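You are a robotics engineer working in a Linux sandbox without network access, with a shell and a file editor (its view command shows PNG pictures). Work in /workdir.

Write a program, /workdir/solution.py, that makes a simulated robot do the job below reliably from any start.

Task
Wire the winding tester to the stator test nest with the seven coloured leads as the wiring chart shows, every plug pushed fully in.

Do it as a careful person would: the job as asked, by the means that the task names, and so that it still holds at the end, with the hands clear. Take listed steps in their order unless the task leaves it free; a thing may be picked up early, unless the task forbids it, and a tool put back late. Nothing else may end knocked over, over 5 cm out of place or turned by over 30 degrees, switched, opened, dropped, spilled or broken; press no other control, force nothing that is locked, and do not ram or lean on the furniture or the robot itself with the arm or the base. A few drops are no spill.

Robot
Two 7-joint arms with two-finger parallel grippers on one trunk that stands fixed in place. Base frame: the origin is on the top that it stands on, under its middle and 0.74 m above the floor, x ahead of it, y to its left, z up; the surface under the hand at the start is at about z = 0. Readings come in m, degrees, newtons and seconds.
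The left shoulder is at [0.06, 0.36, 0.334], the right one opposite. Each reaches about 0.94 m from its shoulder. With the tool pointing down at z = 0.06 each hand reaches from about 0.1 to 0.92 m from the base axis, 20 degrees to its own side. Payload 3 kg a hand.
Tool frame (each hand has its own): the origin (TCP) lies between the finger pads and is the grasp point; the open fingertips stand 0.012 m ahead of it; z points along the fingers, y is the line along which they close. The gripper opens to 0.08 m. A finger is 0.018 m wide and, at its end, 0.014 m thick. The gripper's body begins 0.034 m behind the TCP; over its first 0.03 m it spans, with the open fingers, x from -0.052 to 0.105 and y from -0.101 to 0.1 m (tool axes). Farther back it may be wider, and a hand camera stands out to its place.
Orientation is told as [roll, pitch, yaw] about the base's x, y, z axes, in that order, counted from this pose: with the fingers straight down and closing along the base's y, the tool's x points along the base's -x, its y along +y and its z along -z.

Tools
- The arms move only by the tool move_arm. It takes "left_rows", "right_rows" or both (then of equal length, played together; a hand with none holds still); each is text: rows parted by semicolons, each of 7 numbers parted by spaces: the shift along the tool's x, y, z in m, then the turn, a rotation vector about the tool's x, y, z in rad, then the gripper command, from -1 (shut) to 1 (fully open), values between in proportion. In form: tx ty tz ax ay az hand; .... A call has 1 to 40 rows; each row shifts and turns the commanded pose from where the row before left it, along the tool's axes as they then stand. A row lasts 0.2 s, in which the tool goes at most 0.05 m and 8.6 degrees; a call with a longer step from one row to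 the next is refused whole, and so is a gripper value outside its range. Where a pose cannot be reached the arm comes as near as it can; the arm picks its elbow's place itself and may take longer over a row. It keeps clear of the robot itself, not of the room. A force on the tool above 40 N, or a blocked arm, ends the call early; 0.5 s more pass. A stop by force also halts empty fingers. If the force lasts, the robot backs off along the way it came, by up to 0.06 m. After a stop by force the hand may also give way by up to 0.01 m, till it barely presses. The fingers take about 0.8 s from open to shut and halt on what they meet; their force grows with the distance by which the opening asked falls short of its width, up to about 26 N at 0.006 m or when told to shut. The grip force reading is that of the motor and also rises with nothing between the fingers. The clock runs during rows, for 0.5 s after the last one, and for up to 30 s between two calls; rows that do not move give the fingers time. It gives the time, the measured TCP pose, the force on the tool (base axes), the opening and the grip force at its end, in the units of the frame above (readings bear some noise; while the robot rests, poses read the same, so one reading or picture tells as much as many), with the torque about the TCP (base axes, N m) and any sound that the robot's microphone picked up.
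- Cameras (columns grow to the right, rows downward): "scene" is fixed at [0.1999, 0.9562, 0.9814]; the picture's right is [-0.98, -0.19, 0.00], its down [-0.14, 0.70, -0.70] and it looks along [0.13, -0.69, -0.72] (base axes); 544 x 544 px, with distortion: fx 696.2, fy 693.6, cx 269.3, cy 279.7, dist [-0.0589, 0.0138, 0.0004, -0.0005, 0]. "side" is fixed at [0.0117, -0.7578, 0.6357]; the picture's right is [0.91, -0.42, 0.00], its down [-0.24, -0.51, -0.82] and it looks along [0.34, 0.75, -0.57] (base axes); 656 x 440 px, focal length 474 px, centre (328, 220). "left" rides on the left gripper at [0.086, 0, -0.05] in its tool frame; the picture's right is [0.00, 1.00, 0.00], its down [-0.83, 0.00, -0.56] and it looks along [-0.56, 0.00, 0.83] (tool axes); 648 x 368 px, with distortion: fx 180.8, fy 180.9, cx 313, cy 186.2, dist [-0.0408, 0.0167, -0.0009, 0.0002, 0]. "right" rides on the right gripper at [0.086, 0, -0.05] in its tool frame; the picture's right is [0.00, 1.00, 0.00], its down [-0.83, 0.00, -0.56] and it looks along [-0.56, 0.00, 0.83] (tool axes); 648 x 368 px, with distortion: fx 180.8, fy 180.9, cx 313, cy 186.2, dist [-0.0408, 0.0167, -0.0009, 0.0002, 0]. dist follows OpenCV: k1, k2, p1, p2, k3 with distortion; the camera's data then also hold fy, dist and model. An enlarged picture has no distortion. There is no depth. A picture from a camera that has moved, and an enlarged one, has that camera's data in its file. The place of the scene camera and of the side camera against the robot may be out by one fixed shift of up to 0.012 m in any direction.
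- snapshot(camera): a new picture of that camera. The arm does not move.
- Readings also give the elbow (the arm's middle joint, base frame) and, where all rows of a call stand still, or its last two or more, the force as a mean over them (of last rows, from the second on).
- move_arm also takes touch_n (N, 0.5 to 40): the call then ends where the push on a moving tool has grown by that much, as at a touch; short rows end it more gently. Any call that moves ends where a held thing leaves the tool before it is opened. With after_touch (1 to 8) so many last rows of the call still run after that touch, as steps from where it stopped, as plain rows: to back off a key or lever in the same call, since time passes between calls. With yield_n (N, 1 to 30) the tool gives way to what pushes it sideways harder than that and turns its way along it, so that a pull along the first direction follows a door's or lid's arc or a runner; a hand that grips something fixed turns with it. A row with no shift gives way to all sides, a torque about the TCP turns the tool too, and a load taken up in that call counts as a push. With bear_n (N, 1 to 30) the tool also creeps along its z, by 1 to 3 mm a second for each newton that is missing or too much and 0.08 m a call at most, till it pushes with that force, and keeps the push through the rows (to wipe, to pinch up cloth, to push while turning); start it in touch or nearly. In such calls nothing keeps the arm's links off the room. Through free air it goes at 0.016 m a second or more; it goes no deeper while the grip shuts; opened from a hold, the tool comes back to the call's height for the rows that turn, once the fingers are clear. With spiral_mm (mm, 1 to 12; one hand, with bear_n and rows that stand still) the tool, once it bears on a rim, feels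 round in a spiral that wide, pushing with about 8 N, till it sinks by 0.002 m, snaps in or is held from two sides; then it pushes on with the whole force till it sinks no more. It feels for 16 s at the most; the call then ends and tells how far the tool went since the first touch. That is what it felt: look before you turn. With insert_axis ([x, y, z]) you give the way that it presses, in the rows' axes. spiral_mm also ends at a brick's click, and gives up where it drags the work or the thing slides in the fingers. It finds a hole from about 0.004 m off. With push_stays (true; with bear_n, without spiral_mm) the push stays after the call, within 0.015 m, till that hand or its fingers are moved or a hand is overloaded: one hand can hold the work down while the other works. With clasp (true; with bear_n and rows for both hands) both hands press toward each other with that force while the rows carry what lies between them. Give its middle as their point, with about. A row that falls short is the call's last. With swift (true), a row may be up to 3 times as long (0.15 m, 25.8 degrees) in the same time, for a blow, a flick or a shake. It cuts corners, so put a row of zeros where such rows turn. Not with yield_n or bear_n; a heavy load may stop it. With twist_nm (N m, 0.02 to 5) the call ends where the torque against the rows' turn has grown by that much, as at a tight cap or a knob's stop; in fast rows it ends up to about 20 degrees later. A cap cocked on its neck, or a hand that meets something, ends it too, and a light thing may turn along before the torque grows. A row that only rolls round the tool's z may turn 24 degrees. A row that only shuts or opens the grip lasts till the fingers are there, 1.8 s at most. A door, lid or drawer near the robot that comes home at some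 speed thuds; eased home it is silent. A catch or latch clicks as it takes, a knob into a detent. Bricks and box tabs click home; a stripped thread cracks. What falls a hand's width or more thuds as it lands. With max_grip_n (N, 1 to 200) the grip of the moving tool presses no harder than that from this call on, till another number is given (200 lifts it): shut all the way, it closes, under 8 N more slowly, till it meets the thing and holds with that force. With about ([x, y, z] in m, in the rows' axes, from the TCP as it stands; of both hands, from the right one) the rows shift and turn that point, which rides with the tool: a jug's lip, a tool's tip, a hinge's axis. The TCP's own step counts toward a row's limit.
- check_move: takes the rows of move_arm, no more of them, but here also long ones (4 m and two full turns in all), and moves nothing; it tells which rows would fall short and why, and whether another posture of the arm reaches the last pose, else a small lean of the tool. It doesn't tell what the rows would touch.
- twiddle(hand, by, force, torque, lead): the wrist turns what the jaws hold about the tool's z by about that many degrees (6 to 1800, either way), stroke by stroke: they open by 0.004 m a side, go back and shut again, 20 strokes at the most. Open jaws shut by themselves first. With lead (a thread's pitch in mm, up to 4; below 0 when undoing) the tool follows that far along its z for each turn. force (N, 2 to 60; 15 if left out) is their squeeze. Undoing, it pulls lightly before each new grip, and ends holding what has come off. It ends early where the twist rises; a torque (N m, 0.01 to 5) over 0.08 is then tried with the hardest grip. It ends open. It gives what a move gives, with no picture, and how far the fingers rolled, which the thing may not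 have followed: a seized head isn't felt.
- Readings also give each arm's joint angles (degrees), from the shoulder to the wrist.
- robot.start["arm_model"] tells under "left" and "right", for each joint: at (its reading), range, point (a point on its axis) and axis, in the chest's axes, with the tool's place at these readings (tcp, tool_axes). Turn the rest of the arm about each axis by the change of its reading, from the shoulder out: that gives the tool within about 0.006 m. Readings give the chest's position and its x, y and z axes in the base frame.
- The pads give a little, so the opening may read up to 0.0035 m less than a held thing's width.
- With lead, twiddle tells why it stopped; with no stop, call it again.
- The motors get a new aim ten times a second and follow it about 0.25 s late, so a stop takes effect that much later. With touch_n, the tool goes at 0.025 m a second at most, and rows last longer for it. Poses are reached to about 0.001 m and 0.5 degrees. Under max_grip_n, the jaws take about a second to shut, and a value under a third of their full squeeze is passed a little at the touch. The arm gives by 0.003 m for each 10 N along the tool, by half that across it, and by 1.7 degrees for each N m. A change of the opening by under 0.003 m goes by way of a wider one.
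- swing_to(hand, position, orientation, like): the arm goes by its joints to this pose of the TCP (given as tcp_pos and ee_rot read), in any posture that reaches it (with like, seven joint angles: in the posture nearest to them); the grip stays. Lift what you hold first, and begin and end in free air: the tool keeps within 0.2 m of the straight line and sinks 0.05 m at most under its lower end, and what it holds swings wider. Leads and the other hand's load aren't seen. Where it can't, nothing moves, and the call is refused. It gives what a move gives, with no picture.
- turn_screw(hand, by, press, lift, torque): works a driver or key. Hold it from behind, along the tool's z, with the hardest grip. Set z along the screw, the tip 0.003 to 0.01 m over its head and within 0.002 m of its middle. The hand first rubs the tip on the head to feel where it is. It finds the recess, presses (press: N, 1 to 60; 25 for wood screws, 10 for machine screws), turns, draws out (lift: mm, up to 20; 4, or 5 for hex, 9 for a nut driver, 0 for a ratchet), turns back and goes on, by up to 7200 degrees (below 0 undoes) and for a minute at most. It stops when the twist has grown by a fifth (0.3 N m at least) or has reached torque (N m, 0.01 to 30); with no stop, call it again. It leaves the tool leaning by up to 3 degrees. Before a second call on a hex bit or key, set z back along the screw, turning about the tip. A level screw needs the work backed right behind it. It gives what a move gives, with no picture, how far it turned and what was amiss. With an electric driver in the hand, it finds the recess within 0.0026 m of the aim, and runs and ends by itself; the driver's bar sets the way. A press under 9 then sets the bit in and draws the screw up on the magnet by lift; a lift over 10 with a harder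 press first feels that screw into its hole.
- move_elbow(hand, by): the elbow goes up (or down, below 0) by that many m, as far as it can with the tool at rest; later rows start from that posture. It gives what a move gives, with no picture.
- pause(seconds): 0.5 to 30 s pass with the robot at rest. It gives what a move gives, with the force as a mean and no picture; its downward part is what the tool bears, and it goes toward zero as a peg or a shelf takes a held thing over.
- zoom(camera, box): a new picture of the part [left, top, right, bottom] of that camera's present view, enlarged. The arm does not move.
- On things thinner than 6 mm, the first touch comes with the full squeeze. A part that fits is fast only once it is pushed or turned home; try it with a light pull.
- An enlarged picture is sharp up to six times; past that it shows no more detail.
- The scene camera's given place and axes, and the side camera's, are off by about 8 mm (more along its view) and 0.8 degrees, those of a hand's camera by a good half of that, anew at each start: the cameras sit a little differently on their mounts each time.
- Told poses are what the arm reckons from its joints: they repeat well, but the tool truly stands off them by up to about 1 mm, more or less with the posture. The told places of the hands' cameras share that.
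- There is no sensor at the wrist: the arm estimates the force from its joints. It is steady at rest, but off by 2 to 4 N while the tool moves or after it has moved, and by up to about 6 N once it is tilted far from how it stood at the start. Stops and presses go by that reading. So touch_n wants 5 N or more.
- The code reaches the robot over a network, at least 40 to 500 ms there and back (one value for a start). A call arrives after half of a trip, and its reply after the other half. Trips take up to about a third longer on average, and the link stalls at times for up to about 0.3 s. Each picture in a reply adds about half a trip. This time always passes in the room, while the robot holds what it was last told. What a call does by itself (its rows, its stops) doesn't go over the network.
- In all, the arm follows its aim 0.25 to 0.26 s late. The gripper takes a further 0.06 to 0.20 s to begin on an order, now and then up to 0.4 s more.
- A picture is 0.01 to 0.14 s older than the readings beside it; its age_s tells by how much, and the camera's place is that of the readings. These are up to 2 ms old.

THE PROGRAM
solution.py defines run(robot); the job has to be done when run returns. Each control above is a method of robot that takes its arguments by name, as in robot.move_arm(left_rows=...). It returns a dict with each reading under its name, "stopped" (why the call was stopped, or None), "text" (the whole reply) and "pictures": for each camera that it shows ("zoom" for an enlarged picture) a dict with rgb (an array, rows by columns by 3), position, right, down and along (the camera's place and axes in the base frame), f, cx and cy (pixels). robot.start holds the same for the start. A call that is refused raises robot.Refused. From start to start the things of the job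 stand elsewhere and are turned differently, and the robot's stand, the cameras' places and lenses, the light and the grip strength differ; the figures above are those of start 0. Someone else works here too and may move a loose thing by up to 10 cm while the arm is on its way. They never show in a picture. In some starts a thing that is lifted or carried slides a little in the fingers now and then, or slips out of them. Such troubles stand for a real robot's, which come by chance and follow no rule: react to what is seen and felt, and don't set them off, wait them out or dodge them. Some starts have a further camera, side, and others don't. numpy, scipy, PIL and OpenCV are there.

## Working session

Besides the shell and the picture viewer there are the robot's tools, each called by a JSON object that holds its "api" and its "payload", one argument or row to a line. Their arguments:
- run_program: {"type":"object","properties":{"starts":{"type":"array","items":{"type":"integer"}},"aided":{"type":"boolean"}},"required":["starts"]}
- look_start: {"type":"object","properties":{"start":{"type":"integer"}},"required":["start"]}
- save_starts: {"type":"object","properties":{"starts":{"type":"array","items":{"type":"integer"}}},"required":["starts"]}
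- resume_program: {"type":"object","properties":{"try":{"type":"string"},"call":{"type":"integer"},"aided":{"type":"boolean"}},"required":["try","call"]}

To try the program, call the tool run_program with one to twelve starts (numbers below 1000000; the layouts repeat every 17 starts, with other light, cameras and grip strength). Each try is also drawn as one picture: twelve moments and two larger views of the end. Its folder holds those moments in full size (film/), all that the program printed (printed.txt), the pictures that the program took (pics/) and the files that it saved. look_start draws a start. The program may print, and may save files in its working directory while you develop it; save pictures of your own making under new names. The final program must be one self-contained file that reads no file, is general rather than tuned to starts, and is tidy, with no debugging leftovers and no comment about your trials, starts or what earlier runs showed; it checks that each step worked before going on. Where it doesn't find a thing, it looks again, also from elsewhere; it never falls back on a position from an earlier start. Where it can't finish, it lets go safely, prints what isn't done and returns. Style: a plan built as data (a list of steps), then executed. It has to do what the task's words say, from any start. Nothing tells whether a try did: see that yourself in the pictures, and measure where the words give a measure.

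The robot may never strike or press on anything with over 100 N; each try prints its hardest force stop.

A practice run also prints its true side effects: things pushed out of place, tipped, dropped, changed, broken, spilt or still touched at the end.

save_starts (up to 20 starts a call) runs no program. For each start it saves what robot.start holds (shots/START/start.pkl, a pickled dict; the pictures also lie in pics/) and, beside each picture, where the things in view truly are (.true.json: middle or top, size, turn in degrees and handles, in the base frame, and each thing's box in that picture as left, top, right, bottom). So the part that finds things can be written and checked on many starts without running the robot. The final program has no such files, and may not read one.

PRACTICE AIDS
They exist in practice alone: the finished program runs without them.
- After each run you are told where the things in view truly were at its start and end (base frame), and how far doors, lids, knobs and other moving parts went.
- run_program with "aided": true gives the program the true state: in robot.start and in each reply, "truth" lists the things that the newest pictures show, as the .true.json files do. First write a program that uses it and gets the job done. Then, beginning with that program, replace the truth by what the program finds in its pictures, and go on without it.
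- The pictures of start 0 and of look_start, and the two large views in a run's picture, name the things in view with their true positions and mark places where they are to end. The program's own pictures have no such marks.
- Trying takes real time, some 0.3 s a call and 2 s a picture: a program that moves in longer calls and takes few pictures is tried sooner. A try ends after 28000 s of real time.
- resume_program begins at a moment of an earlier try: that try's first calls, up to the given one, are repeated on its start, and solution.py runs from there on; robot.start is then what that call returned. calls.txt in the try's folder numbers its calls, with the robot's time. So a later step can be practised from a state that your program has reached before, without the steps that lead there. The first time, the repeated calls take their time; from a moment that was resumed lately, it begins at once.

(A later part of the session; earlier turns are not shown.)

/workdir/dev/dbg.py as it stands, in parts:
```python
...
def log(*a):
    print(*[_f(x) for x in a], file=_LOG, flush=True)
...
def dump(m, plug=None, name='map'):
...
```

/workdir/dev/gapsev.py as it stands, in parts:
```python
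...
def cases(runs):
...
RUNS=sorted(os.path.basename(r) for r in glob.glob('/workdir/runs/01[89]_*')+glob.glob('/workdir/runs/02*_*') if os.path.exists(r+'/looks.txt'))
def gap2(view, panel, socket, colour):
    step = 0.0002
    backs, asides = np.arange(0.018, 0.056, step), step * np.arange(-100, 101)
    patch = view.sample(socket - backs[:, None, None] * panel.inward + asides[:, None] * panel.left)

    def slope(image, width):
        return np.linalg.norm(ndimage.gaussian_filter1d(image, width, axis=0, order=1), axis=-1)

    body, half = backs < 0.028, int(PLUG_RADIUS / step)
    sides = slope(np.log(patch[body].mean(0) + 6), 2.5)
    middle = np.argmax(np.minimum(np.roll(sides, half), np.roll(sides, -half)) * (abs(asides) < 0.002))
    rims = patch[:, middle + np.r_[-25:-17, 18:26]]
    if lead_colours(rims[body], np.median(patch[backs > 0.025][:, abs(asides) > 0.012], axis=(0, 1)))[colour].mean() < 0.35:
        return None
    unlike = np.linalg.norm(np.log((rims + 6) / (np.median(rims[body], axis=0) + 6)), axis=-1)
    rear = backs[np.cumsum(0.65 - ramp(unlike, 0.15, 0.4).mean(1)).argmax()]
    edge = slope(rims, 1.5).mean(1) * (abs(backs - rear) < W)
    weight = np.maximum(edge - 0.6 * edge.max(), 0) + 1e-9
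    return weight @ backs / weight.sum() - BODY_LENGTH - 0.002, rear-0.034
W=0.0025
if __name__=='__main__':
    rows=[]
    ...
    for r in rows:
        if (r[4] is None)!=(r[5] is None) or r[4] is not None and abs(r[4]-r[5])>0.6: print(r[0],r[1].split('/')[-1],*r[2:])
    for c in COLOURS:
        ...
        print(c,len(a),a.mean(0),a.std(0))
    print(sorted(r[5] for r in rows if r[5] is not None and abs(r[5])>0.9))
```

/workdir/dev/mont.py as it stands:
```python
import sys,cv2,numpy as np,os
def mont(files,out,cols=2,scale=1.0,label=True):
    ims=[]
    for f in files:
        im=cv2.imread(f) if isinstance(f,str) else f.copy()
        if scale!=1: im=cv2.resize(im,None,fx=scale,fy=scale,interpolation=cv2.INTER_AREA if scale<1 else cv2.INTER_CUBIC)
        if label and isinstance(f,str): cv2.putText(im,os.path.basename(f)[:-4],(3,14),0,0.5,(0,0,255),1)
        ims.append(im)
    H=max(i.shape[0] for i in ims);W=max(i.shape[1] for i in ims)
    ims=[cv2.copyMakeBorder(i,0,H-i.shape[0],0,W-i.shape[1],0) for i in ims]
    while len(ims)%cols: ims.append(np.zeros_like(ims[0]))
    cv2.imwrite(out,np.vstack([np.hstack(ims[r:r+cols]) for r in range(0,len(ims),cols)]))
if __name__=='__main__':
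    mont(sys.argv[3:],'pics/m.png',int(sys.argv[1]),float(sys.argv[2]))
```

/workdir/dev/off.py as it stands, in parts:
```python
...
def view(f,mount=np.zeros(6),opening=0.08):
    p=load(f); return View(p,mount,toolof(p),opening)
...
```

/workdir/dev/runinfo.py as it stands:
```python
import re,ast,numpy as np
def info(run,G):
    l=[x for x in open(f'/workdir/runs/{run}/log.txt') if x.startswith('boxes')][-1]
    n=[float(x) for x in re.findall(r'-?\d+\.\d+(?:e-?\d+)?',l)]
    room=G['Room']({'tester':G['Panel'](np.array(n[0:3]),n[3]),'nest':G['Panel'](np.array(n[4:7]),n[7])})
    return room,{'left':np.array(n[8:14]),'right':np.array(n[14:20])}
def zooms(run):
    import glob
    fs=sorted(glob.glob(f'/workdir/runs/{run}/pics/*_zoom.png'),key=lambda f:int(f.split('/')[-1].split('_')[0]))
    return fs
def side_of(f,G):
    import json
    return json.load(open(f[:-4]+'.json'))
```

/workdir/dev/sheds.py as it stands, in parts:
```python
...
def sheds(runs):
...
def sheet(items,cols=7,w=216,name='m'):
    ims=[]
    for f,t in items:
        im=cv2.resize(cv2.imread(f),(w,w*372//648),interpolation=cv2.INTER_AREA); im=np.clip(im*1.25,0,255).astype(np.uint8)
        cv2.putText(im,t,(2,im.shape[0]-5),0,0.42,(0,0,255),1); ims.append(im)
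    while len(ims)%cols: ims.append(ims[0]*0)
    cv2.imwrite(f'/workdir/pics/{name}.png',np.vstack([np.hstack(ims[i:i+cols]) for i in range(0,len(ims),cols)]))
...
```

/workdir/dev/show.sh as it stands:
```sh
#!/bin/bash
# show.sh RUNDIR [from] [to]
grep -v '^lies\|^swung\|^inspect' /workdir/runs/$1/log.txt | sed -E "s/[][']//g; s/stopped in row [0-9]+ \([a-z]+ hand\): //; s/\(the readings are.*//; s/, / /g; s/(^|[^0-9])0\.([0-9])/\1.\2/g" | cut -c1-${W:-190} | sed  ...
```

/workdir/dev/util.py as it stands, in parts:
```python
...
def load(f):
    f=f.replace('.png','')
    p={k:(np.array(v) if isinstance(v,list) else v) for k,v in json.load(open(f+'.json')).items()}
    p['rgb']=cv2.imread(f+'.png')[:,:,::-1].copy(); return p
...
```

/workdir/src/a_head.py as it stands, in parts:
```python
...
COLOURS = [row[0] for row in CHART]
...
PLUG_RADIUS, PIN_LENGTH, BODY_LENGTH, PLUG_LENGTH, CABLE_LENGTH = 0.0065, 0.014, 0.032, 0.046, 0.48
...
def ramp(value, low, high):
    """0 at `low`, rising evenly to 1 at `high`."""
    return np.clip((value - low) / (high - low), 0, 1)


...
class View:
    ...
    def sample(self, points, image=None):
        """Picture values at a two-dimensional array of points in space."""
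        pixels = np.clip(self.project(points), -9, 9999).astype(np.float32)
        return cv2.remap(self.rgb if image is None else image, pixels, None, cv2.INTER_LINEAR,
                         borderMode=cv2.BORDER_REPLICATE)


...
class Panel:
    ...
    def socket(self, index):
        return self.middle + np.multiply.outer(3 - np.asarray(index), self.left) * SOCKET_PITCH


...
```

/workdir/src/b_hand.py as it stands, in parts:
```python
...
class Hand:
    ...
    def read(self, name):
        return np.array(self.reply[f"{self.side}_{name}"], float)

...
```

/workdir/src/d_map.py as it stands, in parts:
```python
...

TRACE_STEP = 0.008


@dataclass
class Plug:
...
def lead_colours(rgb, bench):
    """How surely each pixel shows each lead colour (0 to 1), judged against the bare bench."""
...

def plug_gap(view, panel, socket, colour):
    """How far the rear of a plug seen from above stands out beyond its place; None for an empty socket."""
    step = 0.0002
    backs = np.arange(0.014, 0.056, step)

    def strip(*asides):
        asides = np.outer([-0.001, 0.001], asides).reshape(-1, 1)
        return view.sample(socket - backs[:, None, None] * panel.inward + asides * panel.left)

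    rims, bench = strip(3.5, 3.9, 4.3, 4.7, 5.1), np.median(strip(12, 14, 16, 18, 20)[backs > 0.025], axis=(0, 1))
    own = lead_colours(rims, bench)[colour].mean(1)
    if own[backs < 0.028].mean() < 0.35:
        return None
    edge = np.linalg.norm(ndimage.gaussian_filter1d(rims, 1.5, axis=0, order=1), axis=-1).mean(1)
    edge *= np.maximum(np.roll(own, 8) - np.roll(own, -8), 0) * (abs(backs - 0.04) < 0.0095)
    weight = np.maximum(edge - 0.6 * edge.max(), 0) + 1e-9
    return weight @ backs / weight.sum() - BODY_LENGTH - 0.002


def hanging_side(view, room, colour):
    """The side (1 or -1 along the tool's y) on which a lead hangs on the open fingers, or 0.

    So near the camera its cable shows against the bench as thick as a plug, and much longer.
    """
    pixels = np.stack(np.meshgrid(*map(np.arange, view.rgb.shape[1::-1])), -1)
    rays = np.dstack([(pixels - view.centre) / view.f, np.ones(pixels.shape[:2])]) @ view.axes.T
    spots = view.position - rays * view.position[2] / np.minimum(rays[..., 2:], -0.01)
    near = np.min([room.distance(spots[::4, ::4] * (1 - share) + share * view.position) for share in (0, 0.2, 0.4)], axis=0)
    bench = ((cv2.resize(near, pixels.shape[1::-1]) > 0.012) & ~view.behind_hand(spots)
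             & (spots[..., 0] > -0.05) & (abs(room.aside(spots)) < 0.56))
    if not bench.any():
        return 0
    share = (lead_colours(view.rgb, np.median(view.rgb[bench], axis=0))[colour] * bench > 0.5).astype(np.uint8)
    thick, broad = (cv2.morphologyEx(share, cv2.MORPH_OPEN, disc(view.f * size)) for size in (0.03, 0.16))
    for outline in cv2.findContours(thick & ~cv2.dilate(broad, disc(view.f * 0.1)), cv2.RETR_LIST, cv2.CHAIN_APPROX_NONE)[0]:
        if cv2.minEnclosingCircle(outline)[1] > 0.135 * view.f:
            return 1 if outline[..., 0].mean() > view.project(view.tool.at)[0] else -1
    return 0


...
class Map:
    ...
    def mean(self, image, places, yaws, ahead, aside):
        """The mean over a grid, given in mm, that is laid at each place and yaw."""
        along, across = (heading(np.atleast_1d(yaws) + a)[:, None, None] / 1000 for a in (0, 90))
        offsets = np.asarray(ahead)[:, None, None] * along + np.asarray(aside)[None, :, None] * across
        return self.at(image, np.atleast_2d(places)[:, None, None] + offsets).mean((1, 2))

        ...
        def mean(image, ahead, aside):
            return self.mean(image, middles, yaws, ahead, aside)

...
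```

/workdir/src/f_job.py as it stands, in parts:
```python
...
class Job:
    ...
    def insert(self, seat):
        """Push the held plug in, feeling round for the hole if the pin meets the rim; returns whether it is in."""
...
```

View /workdir/pics/m.png

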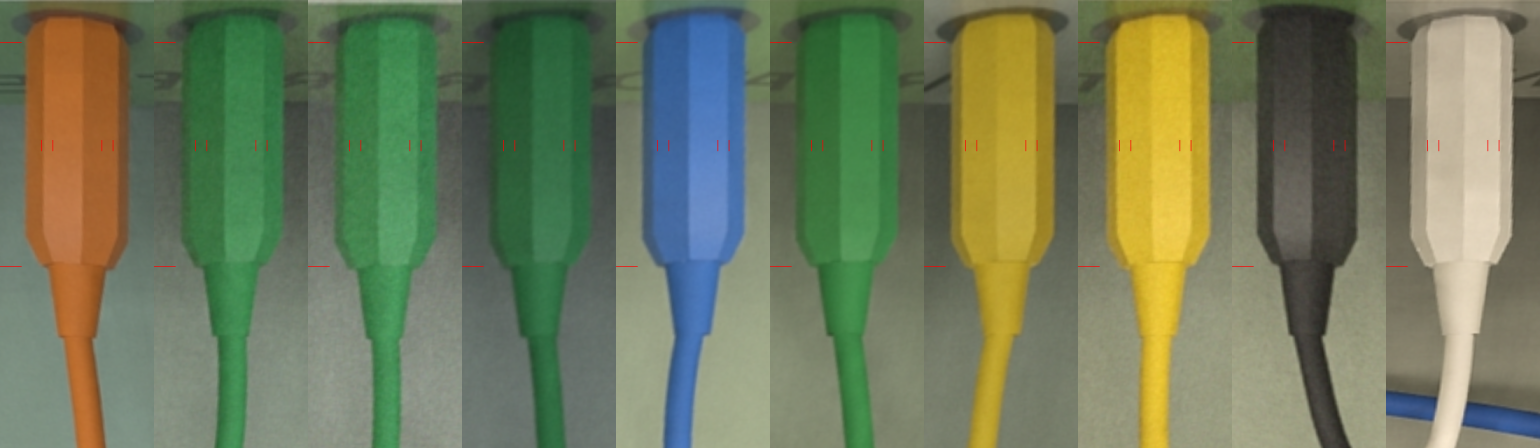

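```bash
cd /workdir; python3 - <<'EOF'
import re
s=open('dev/gapsev.py').read()
a=s.index('def gap2'); b=s.index('W=0.0025')
new='''PLUG_OUTLINE = np.array([(29.8, 6.6), (33.9, 4.6), (34, 3.7), (43.9, 2.6), (44, 2)]) / 1000
def gap2(view, panel, socket, colour):
    step = 0.00015
    backs, asides = np.arange(0.018, 0.063, step), np.arange(-0.02, 0.02, step)
    patch = view.sample(socket - backs[:, None, None] * panel.inward + asides[:, None] * panel.left)
    bench = np.median(patch[backs > 0.025][:, abs(asides) > 0.012], axis=(0, 1))
    if lead_colours(patch[backs < 0.028][:, abs(abs(asides) - 0.0043) < 0.0008], bench)[colour].mean() < 0.35:
        return None
    def slopes(image):
        return np.dstack([ndimage.gaussian_filter(image, SG, order) for order in ((1, 0), (0, 1))]).astype(np.float32)
    shape = ramp(np.interp(backs, *PLUG_OUTLINE.T)[:, None] - abs(asides), -step / 2, step / 2)
    model = slopes(shape)[abs(backs - 0.034) < 0.012][:, abs(asides) < 0.008]
    edges = np.array([slopes(channel)[:, abs(asides) < 0.011] for channel in np.log(patch + 6).transpose(2, 0, 1)])
    if MODE==0:
        fit = np.linalg.norm([cv2.matchTemplate(e, model, cv2.TM_CCORR) for e in edges], axis=0)
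    else:
        # structure tensor match
        def tensor(g):
            t = np.stack([g[..., 0] ** 2 - g[..., 1] ** 2, 2 * g[..., 0] * g[..., 1]], -1)
            return t
        T = tensor(edges).sum(0); T = T / (np.linalg.norm(T, axis=-1, keepdims=True) + 1e-9) ** P
        Mo = tensor(model); Mo = Mo / (np.linalg.norm(Mo, axis=-1, keepdims=True) + 1e-9) ** 0.5
        fit = cv2.matchTemplate(T.astype(np.float32), Mo.astype(np.float32), cv2.TM_CCORR)
    return backs[fit.max(1).argmax()] - 0.022, 0
MODE=int(sys.argv[1]) if len(sys.argv)>1 else 0
SG=float(sys.argv[2]) if len(sys.argv)>2 else 1.5
P=float(sys.argv[3]) if len(sys.argv)>3 else 0.5
'''
s=s[:a]+new+s[b:]
s=s.replace("abs(r[4]-r[5])>0.6","abs(r[4]-r[5])>0.85").replace("sorted(r[5] for","sorted(float(r[5]) for")
open('dev/gapsev.py','w').write(s)
EOF
python3 dev/gapsev.py 0 1.5 > /tmp/o0 & python3 dev/gapsev.py 1 1.5 0.5 > /tmp/o1; wait; for f in /tmp/o0 /tmp/o1; do grep -c zoom $f; grep zoom $f | sed 's/_start/ /; s/_zoom.png//; s/ 0$//' | tr '\n' ';' | cut -c1-2200; echo; grep -v zoom $f; done
```

```text
171
018 17 592 tester blue -0.5 0.7;018 17 649 nest orange 0.0 1.3;018 17 674 tester black -0.2 0.7;018 17 698 nest yellow 0.2 1.1;018 17 722 tester blue -0.2 0.7;018 17 787 tester yellow -0.8 0.2;018 17 850 nest green 0.2 1.1;018 17 1009 nest white 5.6 6.7;018 17 1009 nest orange -0.3 0.8;018 17 1009 nest green 0.3 1.6;018 17 1019 nest green 0.2 1.6;018 17 1029 nest green 0.1 1.6;018 19 371 nest orange 1.6 2.8;018 19 848 tester blue 0.3 1.3;018 19 889 nest blue 0.3 1.3;018 19 933 nest orange -0.4 0.7;018 19 933 nest green -0.2 1.0;018 19 964 tester white -0.1 1.0;018 19 971 nest orange -0.5 0.4;018 19 971 nest green -0.3 0.7;018 20 205 nest blue 0.6 1.6;018 20 345 tester blue 0.3 1.3;018 20 460 nest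 blue 0.3 1.3;018 21 636 tester black -0.0 1.1;018 21 646 tester black -0.1 1.1;018 21 670 nest blue 0.3 1.4;018 21 726 tester blue 0.2 1.1;018 21 778 tester orange -0.3 0.7;018 24 417 tester blue 0.1 1.0;018 24 417 tester black 5.1 6.8;018 24 427 tester blue 0.1 1.0;018 24 652 tester blue 0.0 1.0;018 24 703 tester white -0.1 1.0;018 25 283 nest yellow 4.2 6.8;018 25 391 nest yellow 0.2 1.1;018 25 391 nest blue 0.4 1.7;018 25 581 tester black -0.3 0.7;018 25 595 tester black -1.8 -0.1;018 26 358 nest orange 7.6 10.3;018 26 755 nest orange 0.5 1.4;018 26 839 tester blue -0.1 1.0;018 26 966 tester black 0.1 1.4;018 26 1037 nest green 0.8 1.7;018 26 1061 nest blue 0.6 1.7;018 26 1071 nest blue 0.6 1.9;018 26 1116 tester blue -0.1 0.8;018 27 416 tester black 0.5 1.4;018 27 453 nest black -0.1 1.0;018 27 536 nest blue 1.3 0.2;018 27 557 nest blue 1.6 0.7;018 27 567 nest blue 1.7 0.5;018 27 619 tester yellow 5.4 7.3;018 27 619 tester blue -0.7 0.5;018 27 630 tester blue -0.3 0.8;018 27 702 tester black -0.0 1.1;018 27 816 tester blue 0.1 1.3;018 27 885 tester yellow 0.2 1.1;018 27 885 tester orange 0.5 1.4;018 30 260 nest black 0.0 1.3;018 30 310 tester black 0.4 1.4;018 30 355 nest orange 0.1 1.1;018 30 640 tester blue 0.8 1.7;018 30 681 nest green -0.1 0.8;019 15 339 tester blue -0.4 0.7;019 15 339 tester orange -1.1 0.1;019 15 366 nest orange -0.1 0.8;019 15 390 tester black -0.8 0.2;019 15 516 nest yellow 0.7 1.7;019 15 603 nest blue 0.7 2.2;019 15 627 tester black 10.1 0.

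1263
red 89 [0.082 0.427 0.   ] [0.3327 0.3946 0.    ]
yellow 190 [0.0363 0.4047 0.    ] [0.3406 0.3687 0.    ]
blue 231 [0.1035 0.5896 0.    ] [0.3407 0.3976 0.    ]
white 113 [0.0088 0.3265 0.    ] [0.3564 0.3793 0.    ]
black 176 [0.1682 0.5682 0.    ] [0.3248 0.446  0.    ]
orange 231 [0.0974 0.5182 0.    ] [0.3425 0.387  0.    ]
green 151 [0.1987 0.7172 0.    ] [0.2886 0.3853 0.    ]
[1.0, 1.0, 1.0, 1.0, 1.0, 1.0, 1.0, 1.0, 1.0, 1.0, 1.0, 1.0, 1.0, 1.0, 1.0, 1.0, 1.0, 1.0, 1.0, 1.0, 1.0, 1.0, 1.0, 1.0, 1.0, 1.0, 1.0, 1.0, 1.0, 1.0, 1.0, 1.0, 1.0, 1.0, 1.0, 1.0, 1.0, 1.0, 1.0, 1.0, 1.0, 1.0, 1.0, 1.0, 1.0, 1.0, 1.0, 1.0, 1.0, 1.0, 1.0, 1.0, 1.0, 1.0, 1.0, 1.0, 1.0, 1.0, 1.0, 1.0, 1.0, 1.0, 1.0, 1.0, 1.0, 1.0, 1.0, 1.0, 1.0, 1.0, 1.0, 1.0, 1.0, 1.0, 1.0, 1.0, 1.0, 1.0, 1.0, 1.0, 1.0, 1.0, 1.0, 1.0, 1.0, 1.0, 1.0, 1.0, 1.0, 1.0, 1.0, 1.0, 1.1, 1.1, 1.1, 1.1, 1.1, 1.1, 1.1, 1.1, 1.1, 1.1, 1.1, 1.1, 1.1, 1.1, 1.1, 1.1, 1.1, 1.1, 1.1, 1.1, 1.1, 1.1, 1.1, 1.1, 1.1, 1.1, 1.1, 1.1, 1.1, 1.1, 1.1, 1.1, 1.1, 1.1, 1.1, 1.1, 1.1, 1.1, 1.1, 1.1, 1.1, 1.1, 1.1, 1.1, 1.1, 1.1, 1.1, 1.1, 1.1, 1.1, 1.1, 1.1, 1.1, 1.1, 1.1, 1.1, 1.1, 1.1, 1.3, 1.3, 1.3, 1.3, 1.3, 1.3, 1.3, 1.3, 1.3, 1.3, 1.3, 1.3, 1.3, 1.3, 1.3, 1.3, 1.3, 1.3, 1.3, 1.3, 1.3, 1.3, 1.3, 1.3, 1.3, 1.3, 1.3, 1.3, 1.3, 1.3, 1.3, 1.3, 1.3, 1.3, 1.3, 1.3, 1.3, 1.3, 1.3, 1.3, 1.3, 1.3, 1.3, 1.3, 1.4, 1.4, 1.4, 1.4, 1.4, 1.4, 1.4, 1.4, 1.4, 1.4, 1.4, 1.4, 1.4, 1.4, 1.4, 1.4, 1.4, 1.4, 1.4, 1.4, 1.4, 1.4, 1.4, 1.4, 1.4, 1.4, 1.4, 1.4, 1.4, 1.4, 1.4, 1.4, 1.4, 1.6, 1.6, 1.6, 1.6, 1.6, 1.6, 1.6, 1.6, 1.6, 1.6, 1.6, 1.7, 1.7, 1.7, 1.7, 1.7, 1.7, 1.7, 1.7, 1.7, 1.7, 1.7, 1.7, 1.7, 1.9, 1.9, 1.9, 1.9, 2.2, 2.2, 2.3, 2.8, 2.8, 2.8, 2.9, 2.9, 3.2, 4.1, 4.3, 4.4, 4.6, 5.0, 5.8, 6.4, 6.4, 6.5, 6.5, 6.7, 6.7, 6.8, 6.8, 6.8, 6.8, 7.0, 7.1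, 7.3, 7.4, 8.6, 10.3, 11.3]
83
018 17 674 tester black -0.2 0.8;018 17 698 nest yellow 0.2 1.7;018 17 1009 nest white 5.6 6.7;018 17 1009 nest orange -0.3 0.7;018 17 1009 nest green 0.3 1.6;018 17 1019 nest green 0.2 1.6;018 17 1029 nest green 0.1 1.4;018 19 371 nest orange 1.6 2.5;018 19 933 nest orange -0.4 0.5;018 19 933 nest green -0.2 0.7;018 19 971 nest orange -0.5 0.4;018 21 646 tester black -0.1 1.3;018 21 670 nest blue 0.3 1.4;018 24 417 tester black 5.1 6.7;018 25 283 nest yellow 4.2 7.0;018 25 391 nest yellow 0.2 1.1;018 25 595 tester black -1.8 -0.1;018 26 358 nest orange 7.6 10.1;018 26 966 tester black 0.1 1.4;018 26 1061 nest blue 0.6 2.0;018 26 1071 nest blue 0.6 1.9;018 27 536 nest blue 1.3 0.2;018 27 546 nest blue 1.4 0.5;018 27 557 nest blue 1.6 0.5;018 27 567 nest blue 1.7 0.5;018 27 619 tester yellow 5.4 7.1;018 27 619 tester blue -0.7 0.5;018 27 630 tester blue -0.3 0.7;018 27 702 tester black -0.0 1.1;018 30 260 nest black 0.0 1.4;018 30 310 tester black 0.4 1.6;019 15 339 tester orange -1.1 0.2;019 15 390 tester black -0.8 0.1;019 15 603 nest blue 0.7 2.2;019 15 627 tester black 10.1 0.4;019 15 637 tester orange -0.8 0.4;019 15 714 nest orange 0.0 1.0;019 15 724 nest orange 2.5 1.0;019 15 724 nest green 0.3 1.3;019 15 734 nest green 0.6 1.6;019 15 748 nest white -0.6 0.8;019 15 748 nest green 9.7 1.1;019 15 759 nest white -0.3 1.0;019 15 759 nest orange 3.2 1.3;019 15 759 nest green 10.9 1.4;019 15 769 nest white 3.3 1.0;019 18 457 tester blue 0.0 1.3;019 18 505 tester black 0.1 1.3;019 18 598 tester blue 0.3 1.7;019 23 375 tester black -0.3 0.8;019 23 442 tester black -0.6 0.5;019 23 546 nest black 0.4 1.6;019 23 688 nest green 0.4 1.9;019 23 712 tester blue -0.7 0.4;019 23 723 nest green 0.3 1.4;019 29 370 tester black 0.1 1.0;019 31 652 nest yellow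 -0.9 0.2;019 33 313 nest black 0.3 1.4;019 33 439 tester black 0.3 1.4;019 33 631 tester orange -0.3 0.7;019 36 341 nest blue -0.3 0.7;019 39 910 tester blue 0.3 1.3;019 39 961 nest black 5.8 8.5;019 43 582 tester black 0.3 1.4;019 43 630 tester black 8.0 0.4;019 43 732 nest green -0.1 1.3;019 56 742 nest green 0.4 1.4;019 56 1162 tester white 4.9 6.8;019 56 1172 tester white -0.5 1.0;019 56 1195 tester blue -0.9 0.2;019 

1263
red 89 [0.082  0.3416 0.    ] [0.3327 0.3496 0.    ]
yellow 191 [0.044  0.3832 0.    ] [0.3498 0.3376 0.    ]
blue 238 [0.1143 0.4433 0.    ] [0.3432 0.3333 0.    ]
white 113 [0.0088 0.2841 0.    ] [0.3564 0.3448 0.    ]
black 176 [0.1687 0.4818 0.    ] [0.3252 0.397  0.    ]
orange 232 [0.1022 0.4409 0.    ] [0.3493 0.3226 0.    ]
green 159 [0.2208 0.5755 0.    ] [0.3032 0.3518 0.    ]
[1.0, 1.0, 1.0, 1.0, 1.0, 1.0, 1.0, 1.0, 1.0, 1.0, 1.0, 1.0, 1.0, 1.0, 1.0, 1.0, 1.0, 1.0, 1.0, 1.0, 1.0, 1.0, 1.0, 1.0, 1.0, 1.0, 1.0, 1.0, 1.0, 1.0, 1.0, 1.0, 1.0, 1.0, 1.0, 1.0, 1.0, 1.0, 1.0, 1.0, 1.0, 1.0, 1.0, 1.0, 1.0, 1.0, 1.0, 1.0, 1.0, 1.0, 1.0, 1.0, 1.0, 1.0, 1.0, 1.0, 1.0, 1.0, 1.0, 1.0, 1.0, 1.0, 1.0, 1.1, 1.1, 1.1, 1.1, 1.1, 1.1, 1.1, 1.1, 1.1, 1.1, 1.1, 1.1, 1.1, 1.1, 1.1, 1.1, 1.1, 1.1, 1.1, 1.1, 1.1, 1.1, 1.1, 1.1, 1.1, 1.1, 1.1, 1.1, 1.1, 1.1, 1.1, 1.1, 1.1, 1.1, 1.1, 1.1, 1.1, 1.1, 1.1, 1.3, 1.3, 1.3, 1.3, 1.3, 1.3, 1.3, 1.3, 1.3, 1.3, 1.3, 1.3, 1.3, 1.3, 1.4, 1.4, 1.4, 1.4, 1.4, 1.4, 1.4, 1.4, 1.4, 1.4, 1.4, 1.4, 1.4, 1.4, 1.4, 1.6, 1.6, 1.6, 1.6, 1.6, 1.7, 1.7, 1.9, 1.9, 1.9, 2.0, 2.2, 2.2, 2.5, 2.8, 2.8, 2.8, 3.1, 3.2, 4.3, 4.3, 4.3, 4.6, 5.0, 5.9, 6.4, 6.4, 6.5, 6.7, 6.7, 6.7, 6.7, 6.7, 6.8, 6.8, 7.0, 7.1, 7.1, 7.4, 8.5, 10.1, 11.3]
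```

```bash
cd /workdir; python3 - <<'EOF'
s=open('dev/gapsev.py').read()
a=s.index('    if MODE==0'); b=s.index('MODE=int')
new='''    fit = np.linalg.norm([cv2.matchTemplate(e, model, cv2.TM_CCORR) for e in edges], axis=0)
    i, j = np.unravel_index(fit.argmax(), fit.shape)
    rear = backs[i] + 0.012
    middle = (j - fit.shape[1] // 2) * step
    rims = patch[:, abs(abs(asides - middle) - R0) < RW]
    edge = np.linalg.norm(ndimage.gaussian_filter1d(rims, 2, axis=0, order=1), axis=-1).mean(1) * (abs(backs - rear + 0.0004) < W)
    weight = np.maximum(edge - 0.6 * edge.max(), 0) + 1e-9
    return weight @ backs / weight.sum() - 0.034, rear - 0.034
'''
s=s[:a]+new+s[b:]
a=s.index('MODE=int'); b=s.index("if __name__")
s=s[:a]+'SG=1.5; R0,RW,W=[float(x)/1000 for x in sys.argv[1:4]] if len(sys.argv)>3 else (0,0,0)\n'+s[b:]
s=s.replace("abs(r[4]-r[5])>0.85","abs(r[4]-r[5])>0.6")
open('dev/gapsev.py','w').write(s)
EOF
python3 dev/gapsev.py 4.2 0.6 1.5 > /tmp/o0 & python3 dev/gapsev.py 4.0 0.5 2.0 > /tmp/o1; wait; for f in /tmp/o0 /tmp/o1; do grep -c zoom $f; grep zoom $f | sed 's/_start/ /; s/_zoom.png//; s/ [-0-9.]*$//; s/^01//; s/nest/n/; s/tester/t/' | tr '\n' ';' | cut -c1-1500; echo; grep -v zoom $f | sed 's/1\.0, //g'; done
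```

```text
44
8 17 545 t blue -0.8 -0.2;8 19 933 n orange -0.4 0.4;8 19 933 n green -0.2 0.5;8 19 971 n orange -0.5 0.2;8 24 417 t black 5.1 6.7;8 25 283 n yellow 4.2 6.9;8 25 595 t black -1.8 0.1;8 26 358 n orange 7.6 10.0;8 26 1123 t black -0.3 0.4;8 27 619 t yellow 5.4 6.9;8 27 619 t blue -0.7 0.5;8 27 630 t blue -0.3 0.6;9 15 339 t orange -1.1 -0.1;9 15 627 t black 10.1 0.4;9 15 637 t orange -0.8 0.1;9 15 714 n orange 0.0 0.7;9 15 724 n orange 2.5 0.8;9 15 724 n green 0.3 0.9;9 15 748 n white -0.6 0.6;9 15 748 n green 9.7 0.9;9 15 759 n white -0.3 0.8;9 15 759 n orange 3.2 1.0;9 15 759 n green 10.9 1.1;9 15 769 n white 3.3 0.7;9 23 476 n blue -0.4 0.2;9 23 712 t blue -0.7 0.0;9 31 652 n yellow -0.9 0.2;9 36 341 n blue -0.3 0.6;9 39 961 n black 5.8 8.4;9 43 630 t black 8.0 0.4;9 56 1162 t white 4.9 6.5;9 56 1172 t white -0.5 0.7;9 56 1263 t white -0.4 0.4;9 56 1273 n white 12.5 0.6;9 56 1283 n white 9.0 0.4;9 56 1293 n white 7.2 0.5;9 56 1303 n white 2.8 0.4;9 56 1309 n white 15.4 0.3;9 56 1319 n white 2.1 0.4;9 56 1329 n white 10.3 0.4;9 56 1339 n white 15.4 0.5;9 56 1345 n white 1.8 0.3;9 56 1355 n white 9.4 0.3;9 56 1366 n black 0.2 0.9;

1263
red 89 [0.082  0.1809 0.427 ] [0.3327 0.3328 0.3946]
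yellow 192 [0.0448 0.1391 0.4177] [0.3491 0.3346 0.388 ]
blue 242 [0.1215 0.2781 0.6417] [0.3454 0.3232 0.4574]
white 114 [0.0114 0.1105 0.3404] [0.3558 0.3427 0.4052]
black 178 [0.1713 0.3365 0.5798] [0.3243 0.3144 0.4566]
orange 232 [0.1022 0.2159 0.5233] [0.3493 0.3182 0.3939]
green 163 [0.2245 0.3871 0.7926] [0.3013 0.285  0.4596]
[1.1, 1.1, 1.1, 1.2, 1.2, 1.2, 1.3, 1.3, 1.4, 1.5, 2.0, 2.1, 2.7, 2.7, 2.7, 2.8, 3.1, 3.9, 4.2, 4.4, 4.4, 5.1, 5.8, 5.9, 6.3, 6.5, 6.5, 6.5, 6.5, 6.6, 6.7, 6.7, 6.8, 6.9, 6.9, 7.1, 7.3, 8.4, 10.0, 11.4]
49
8 17 545 t blue -0.8 -0.2;8 19 933 n orange -0.4 0.4;8 19 933 n green -0.2 0.6;8 19 971 n orange -0.5 0.3;8 21 726 t red -0.2 0.4;8 24 417 t black 5.1 6.7;8 25 283 n yellow 4.2 6.9;8 25 391 n blue 0.4 1.1;8 25 474 t black -1.0 -0.3;8 25 595 t black -1.8 0.2;8 26 358 n orange 7.6 10.1;8 26 1123 t black -0.3 0.5;8 27 619 t yellow 5.4 6.9;8 27 619 t blue -0.7 0.5;8 27 630 t blue -0.3 0.6;9 15 339 t orange -1.1 -0.0;9 15 627 t black 10.1 0.4;9 15 637 t orange -0.8 0.1;9 15 714 n orange 0.0 0.7;9 15 724 n orange 2.5 0.8;9 15 724 n green 0.3 0.9;9 15 748 n white -0.6 0.7;9 15 748 n green 9.7 0.9;9 15 759 n white -0.3 0.8;9 15 759 n orange 3.2 1.0;9 15 759 n green 10.9 1.2;9 15 769 n white 3.3 0.7;9 23 476 n blue -0.4 0.2;9 23 712 t blue -0.7 0.1;9 31 652 n yellow -0.9 0.2;9 36 341 n blue -0.3 0.6;9 39 961 n black 5.8 8.5;9 43 630 t black 8.0 0.4;9 56 846 n green -0.0 0.7;9 56 1162 t white 4.9 6.6;9 56 1172 t white -0.5 0.7;9 56 1263 t white -0.4 0.5;9 56 1265 t white 0.3 0.9;9 56 1273 n white 12.5 0.6;9 56 1283 n white 9.0 0.5;9 56 1293 n white 7.2 0.5;9 56 1303 n white 2.8 0.5;9 56 1309 n white 15.4 0.3;9 56 1319 n white 2.1 0.4;9 56 1329 n white 10.3 0.5;9 56 1339 n white 15.4 0.5;9 56 1345 n white 1.8 0.3;9 56 1355 n white 9.4 0.3;9 56 1366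 n black 0.2 1.0;

1263
red 89 [0.082  0.2494 0.427 ] [0.3327 0.3309 0.3946]
yellow 192 [0.0448 0.1448 0.4177] [0.3491 0.3547 0.388 ]
blue 241 [0.1162 0.3108 0.6415] [0.3361 0.3259 0.4583]
white 114 [0.0114 0.1439 0.3404] [0.3558 0.3484 0.4052]
black 178 [0.1713 0.423  0.5798] [0.3243 0.3068 0.4566]
orange 232 [0.1022 0.2384 0.5233] [0.3493 0.3156 0.3939]
green 163 [0.2245 0.4356 0.7926] [0.3013 0.2879 0.4596]
[-1.1, 1.1, 1.1, 1.1, 1.1, 1.1, 1.1, 1.2, 1.2, 1.2, 1.2, 1.2, 1.3, 1.3, 1.5, 1.7, 1.7, 2.1, 2.1, 2.7, 2.7, 2.8, 2.9, 3.2, 3.9, 4.2, 4.4, 4.5, 5.1, 5.7, 6.0, 6.4, 6.5, 6.5, 6.6, 6.6, 6.7, 6.7, 6.8, 6.8, 6.9, 6.9, 7.2, 7.4, 8.5, 10.1, 11.4]
```

```bash
cd /workdir; python3 - <<'EOF'
import re
p='/workdir/src/d_map.py'
s=open(p).read()
a=s.index('def plug_gap('); b=s.index('def hanging_side')
new='''def plug_gap(view, panel, socket, colour):
    """How far the rear of a plug seen from above stands out beyond its place; None for an empty socket."""
    step, seated = 0.00015, BODY_LENGTH + 0.002
    backs, asides = np.arange(0.018, 0.063, step), np.arange(-0.02, 0.02, step)
    patch = view.sample(socket - backs[:, None, None] * panel.inward + asides[:, None] * panel.left)
    bench = np.median(patch[backs > 0.025][:, abs(asides) > 0.012], axis=(0, 1))
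    if lead_colours(patch[backs < 0.028][:, abs(abs(asides) - 0.0043) < 0.0008], bench)[colour].mean() < 0.35:
        return None

    def slopes(image, half_width):
        both = [ndimage.gaussian_filter(image, 1.5, order) for order in ((1, 0), (0, 1))]
        return np.dstack(both)[:, abs(asides) < half_width].astype(np.float32)

    # The outline places the plug roughly, the step at the rear of its body exactly.
    shape = ramp(np.interp(backs - seated, *PLUG_OUTLINE.T)[:, None] - abs(asides), -step / 2, step / 2)
    model = slopes(shape, 0.008)[abs(backs - seated) < 0.012]
    fit = np.linalg.norm([cv2.matchTemplate(slopes(np.log(channel + 6), 0.011), model, cv2.TM_CCORR)
                          for channel in patch.transpose(2, 0, 1)], axis=0)
    row, column = np.unravel_index(fit.argmax(), fit.shape)
    rims = patch[:, abs(abs(asides - (column - fit.shape[1] // 2) * step) - 0.0042) < 0.0006]
    edge = np.linalg.norm(ndimage.gaussian_filter1d(rims, 2, axis=0, order=1), axis=-1).mean(1)
    edge *= abs(backs - backs[row] - 0.0116) < 0.0015
    weight = np.maximum(edge - 0.6 * edge.max(), 0) + 1e-9
    return weight @ backs / weight.sum() - seated


'''
s=s[:a]+new+s[b:]
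s=s.replace("TRACE_STEP = 0.008\n","TRACE_STEP = 0.008\n# A plug's half width by the distance behind the rear of its body.\nPLUG_OUTLINE = np.array([(-4.2, 6.6), (-0.1, 4.6), (0, 3.7), (9.9, 2.6), (10, 2)]) / 1000\n")
open(p,'w').write(s)
EOF
cat > /tmp/g3.py <<'EOF'
import sys; sys.path.insert(0,'/workdir/dev'); sys.argv=['x','4.2','0.6','1.5']
from gapsev import *
d=[]
for run,f,v,room,box,g in cases(['019_start15','019_start39','019_start56']):
    for c in g:
        a=plug_gap(v,room.panels[box],room.socket(c,box),c); b=gap2(v,room.panels[box],room.socket(c,box),c)
        if a is None or b is None: print(run,f[-14:],c,a,b,g[c])
        else: d.append(a-b[0])
print(np.abs(d).max())
EOF
python3 /tmp/g3.py; W=210 dev/show.sh 019_start39 188 212; python3 dev/mont.py 2 0.62 runs/019_start39/map_{060,062,064,067}.jpg
```

```text
019_start39 s/910_zoom.png orange None None None
0.0
== yellow 1147.5 Plug(.2984 -.2133 y-92.2 s.90) 66 map_064.jpg
shift left Pose(.3008 -.1513 .0132 y-120.2 p.0 r.0) .062 0 -28 False
cable .0015 .008 .7614
cable grip .0026 -.0003 .0007 .0007
lay .02 .1802 -.2004 .0 -110.5 Pose(.1942 -.1629 .088 y-110.5 p.0 r.0) Pose(.1975 -.1539 .051 y-110.5 p.0 r.0)
short 2 Pose(.2187 -.1597 .0831 y-112.0 p.0 r.0) Pose(.1942 -.1629 .088 y-110.5 p.0 r.0) 63.2 24.0 9.1 128.3 -7.8 28.2 -33.5 .1399 .1728 .59 3.5 .9 -1.0 ose now lies on the rows line as far along as the tool go
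short 1 Pose(.2157 -.1601 .0838 y-111.5 p-.1 r-.2) Pose(.1942 -.1629 .088 y-110.5 p.0 r.0) 63.3 23.8 9.4 128.4 -7.6 28.4 -32.9 .1388 .1729 .59 5.5 .3 -2.4 ose now lies on the rows line as far along as the tool 
short 0 Pose(.2137 -.1598 .0837 y-110.8 p.0 r.0) Pose(.1942 -.1629 .088 y-110.5 p.0 r.0) 63.6 23.7 9.3 128.5 -8.0 28.2 -31.7 .1381 .1731 .59 6.7 -.3 -3.5 ose now lies on the rows line as far along as the tool g
TROUBLE the left arm stopped: the force on the tool changed by as much as was asked; the commanded pose now lies on the rows line as far along as the tool got
shed .03 0 .2128 -.1597 .138
TROUBLE the left arm stopped: stopped (left hand): the force on the tool passed its limit at 57 N 
unhook left Pose(.2128 -.1597 .138 y-110.8 p.0 r-.4)
== yellow 1213.9 Plug(.2508 -.2435 y-73.7 s.81) 66 map_067.jpg
shift left Pose(.2594 -.0031 .0132 y-94.7 p.0 r.0) .246 0 0 False
cable .001 .002 .7696
cable grip .0024 .0003 -.0001 -.0008
lay .149 .2136 .0417 .0 -184.6 Pose(.2534 .0385 .2254 y-184.6 p.0 r.0) Pose(.3499 .0308 .11 y-184.6 p.0 r.0)
shed .03 -1 .3497 .0307 .1401
shed -.02 -1 .3497 .0307 .14
shed .03 -1 .3497 .0307 .14
shed None -1 .3497 .0307 .14
== yellow 1260.4 Plug(.2611 -.0034 y-40.7 s.94) 66 map_070.jpg
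hover Plug(.2611 -.0034 y-40.7 s.94) Plug(.2629 -.0055 y-41.3 s.92)  close_071.jpg
grip .0121 -.0003 -.0001 .0008 .4 .8 3.1 25.4 26.1 25.0 145.4 -114.0 12.8 118.0
route left Pose(.243 .012 .088 y-41.3 p-16.0 r.0) Pose(.3181 -.2765 .088 y-.0 p-16.0 r.0)
```

View /workdir/pics/m.png

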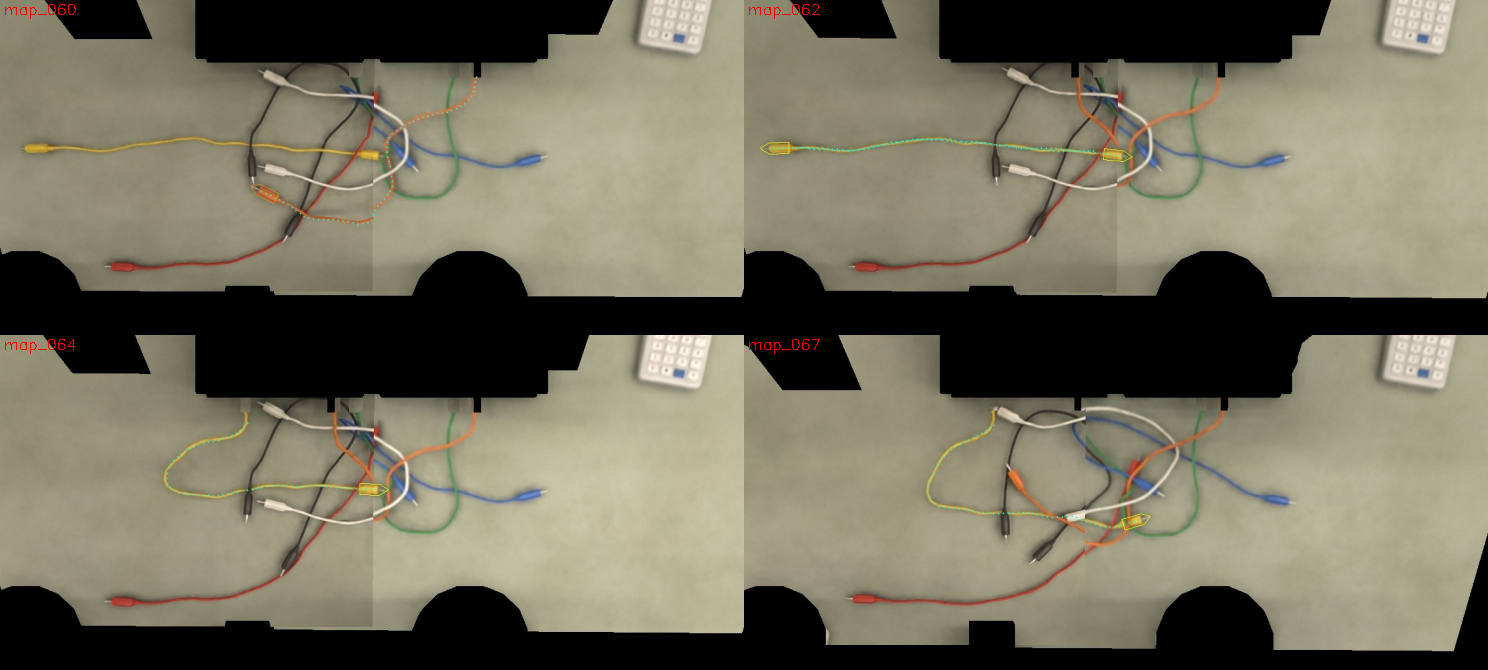

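```bash
cd /workdir; W=190 dev/show.sh 019_start39 100 124; grep -n -A4 'green 627' runs/019_start39/log.txt | grep lies; python3 dev/mont.py 2 0.62 runs/019_start39/map_{002,033,037,040,041,043,045,056}.jpg
```

```text
== green 627.2 Plug(.1982 -.0943 y100.0 s1.00) 66 map_037.jpg
shift right Pose(.2921 -.4328 .0152 y171.0 p-16.0 r.0) .366 0 0 False
cable -.001 .008 .6559
cable grip .0029 -.0001 .0001 .0005
lay .192 .1982 -.0943 .0 131.0277 Pose(.3601 -.2805 .1464 y131.0 p.0 r.0) Pose(.3904 -.3152 .11 y131.0 p.0 r.0)
shed .03 1 .3907 -.315 .1399
shed -.02 1 .3905 -.315 .1408
shed .03 1 .3907 -.3151 .1397
shed None 1 .3907 -.315 .1396
== green 675.6  map_040.jpg
TROUBLE the green lead is not in view
unhook right Pose(.3907 -.315 .1396 y131.2 p.2 r-.2)
== green 694.6 Plug(.3194 -.2863 y67.0 s.99) 66 map_041.jpg
shift left Pose(.3108 -.3066 .0132 y219.0 p.0 r.0) .022 180 -28 False
cable .0 .0065 .9705
cable grip .0119 .0001 -.0 .0023
lay .127 .3123 .1196 .0 -271.0 Pose(.312 .102 .0592 y-91.0 p.0 r.0) Pose(.312 .102 .026 y-91.0 p.0 r.0)
== green 740.5 Plug(.3248 .1099 y86.8 s1.00) 66 map_043.jpg
hover Plug(.3248 .1099 y86.8 s1.00) Plug(.3239 .1125 y86.8 s1.00)  close_044.jpg
grip .0121 -.0002 -.0003 -.0003 -1.7 -.5 .0 44.7 32.1 16.4 137.5 24.8 -2.5 -54.1
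route right Pose(.3183 .086 .088 y86.8 p-16.0 r.0) Pose(.3182 -.1564 .088 y-.0 p-16.0 r.0)
held  .0121 -.6 -1.3 -1.4 778.1
push True -.0002 .0003 -.0001 -3.0 -1.1 -1.4 snap .0121
release .4266 -.1564 .057 None None .0189
gaps tester {green: .5}
143-lies green 0.082 0.0
```

View /workdir/pics/m.png

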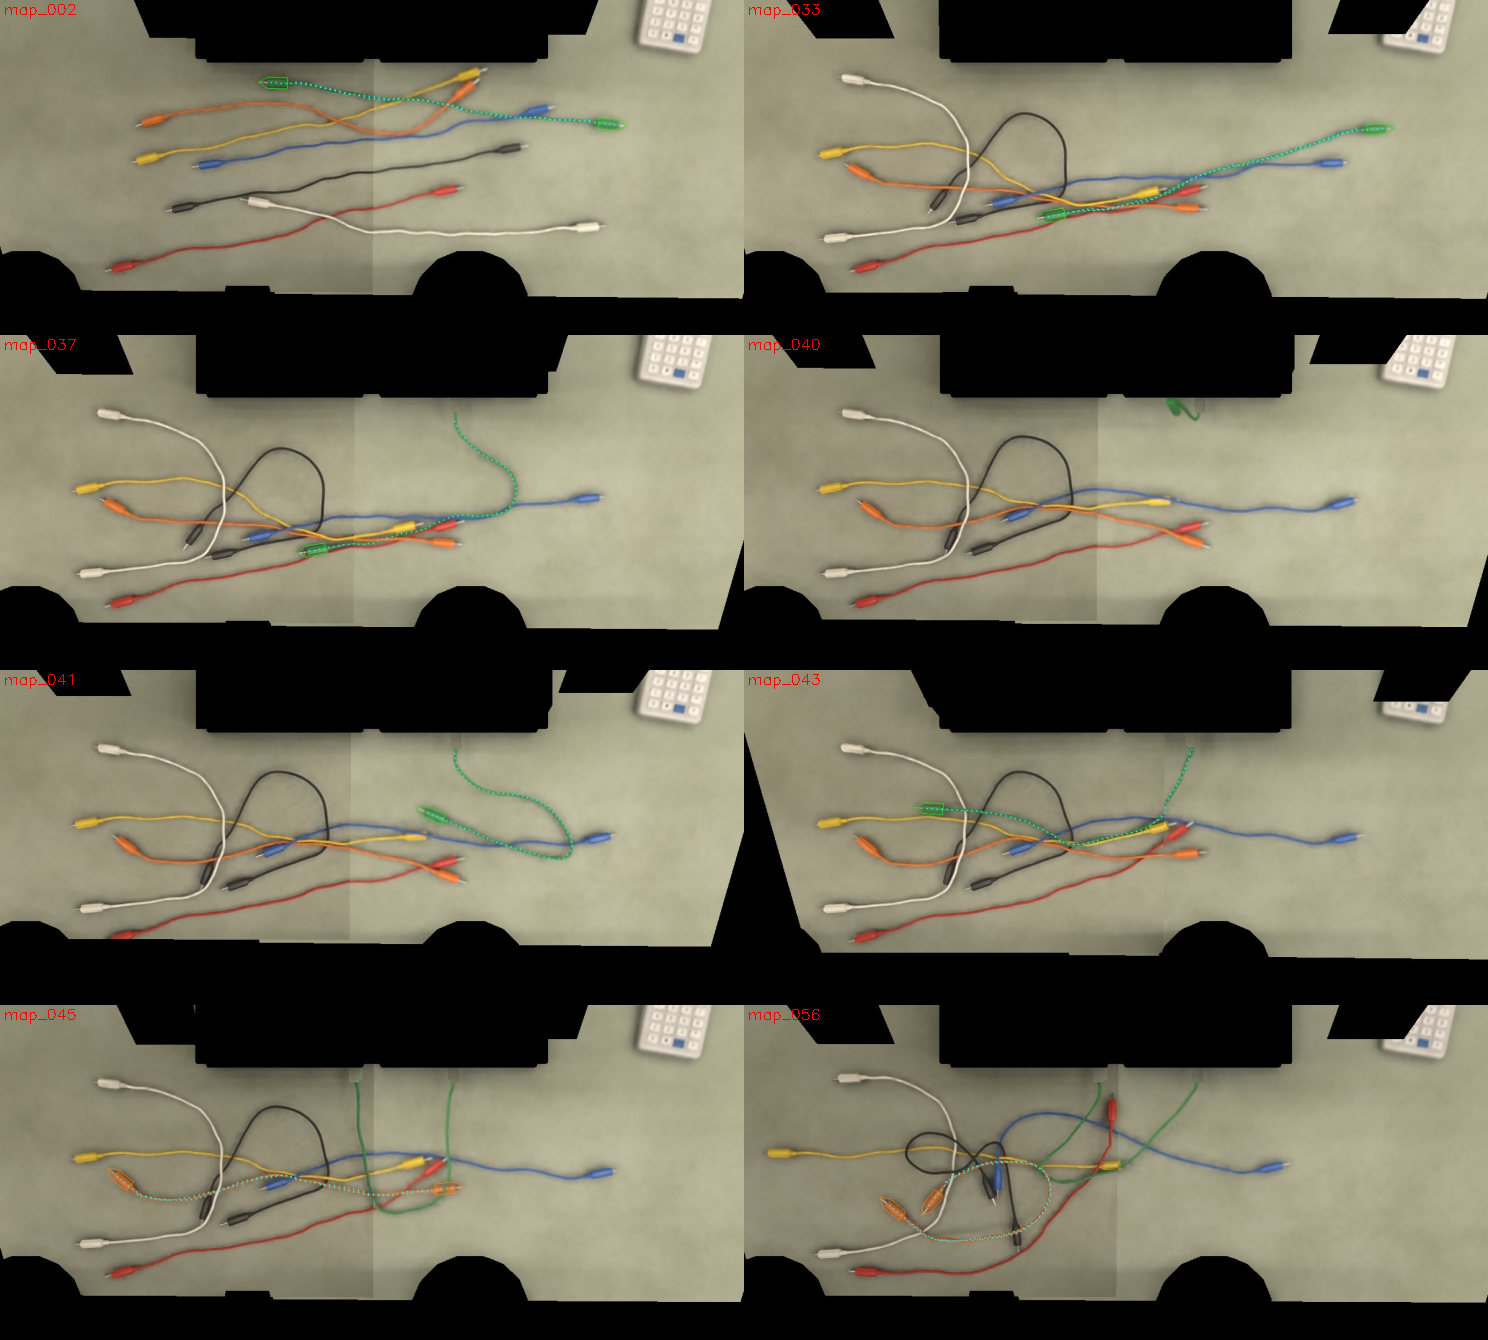

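```bash
cd /workdir; cat > /tmp/s2.py <<'EOF'
import sys,os; sys.path.insert(0,'/workdir/dev')
from sheds import *
G=globals()
runs=sorted(os.path.basename(r) for r in glob.glob('/workdir/runs/01[89]_*') if r[-2:] not in ('22','28','12'))
part=int(sys.argv[1]); out=[]
for run in runs[part::2]:
    room,mounts=runinfo.info(run,G)
    for s in sheds([run]):
        v=view(s[1],mounts[s[2][1]],s[2][6])
        r={c:hanging_side(v,room,c) for c in COLOURS}
        out.append((s,r))
pickle.dump(out,open(f'/tmp/sh{part}.pkl','wb'))
EOF
time (python3 /tmp/s2.py 0 & python3 /tmp/s2.py 1; wait); cat > /tmp/s3.py <<'EOF'
import sys,os; sys.path.insert(0,'/workdir/dev')
from sheds import *
o=pickle.load(open('/tmp/sh0.pkl','rb'))+pickle.load(open('/tmp/sh1.pkl','rb'))
print(len(o), 'first', sum(s[5]=='0.03' for s,r in o), 'own', sum(r[s[4]]!=0 for s,r in o))
it=[(s[1],'%s %s|%s'%(s[0][2:].replace('start',''),s[4],','.join(c+str(v) for c,v in r.items() if v and c!=s[4]))) for s,r in o if any(v and c!=s[4] for c,v in r.items())]
print(len(it)); 
it+=[(s[1],'39 '+s[4]) for s,r in o if s[0]=='019_start39' and abs(s[2][2][0]-.2128)<.001]
sheet(it[:42],6,250)
EOF
python3 /tmp/s3.py
```

```text
240 first 213 own 20
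17
real	1m43.444s
user	2m48.310s
sys	0m19.583s
```

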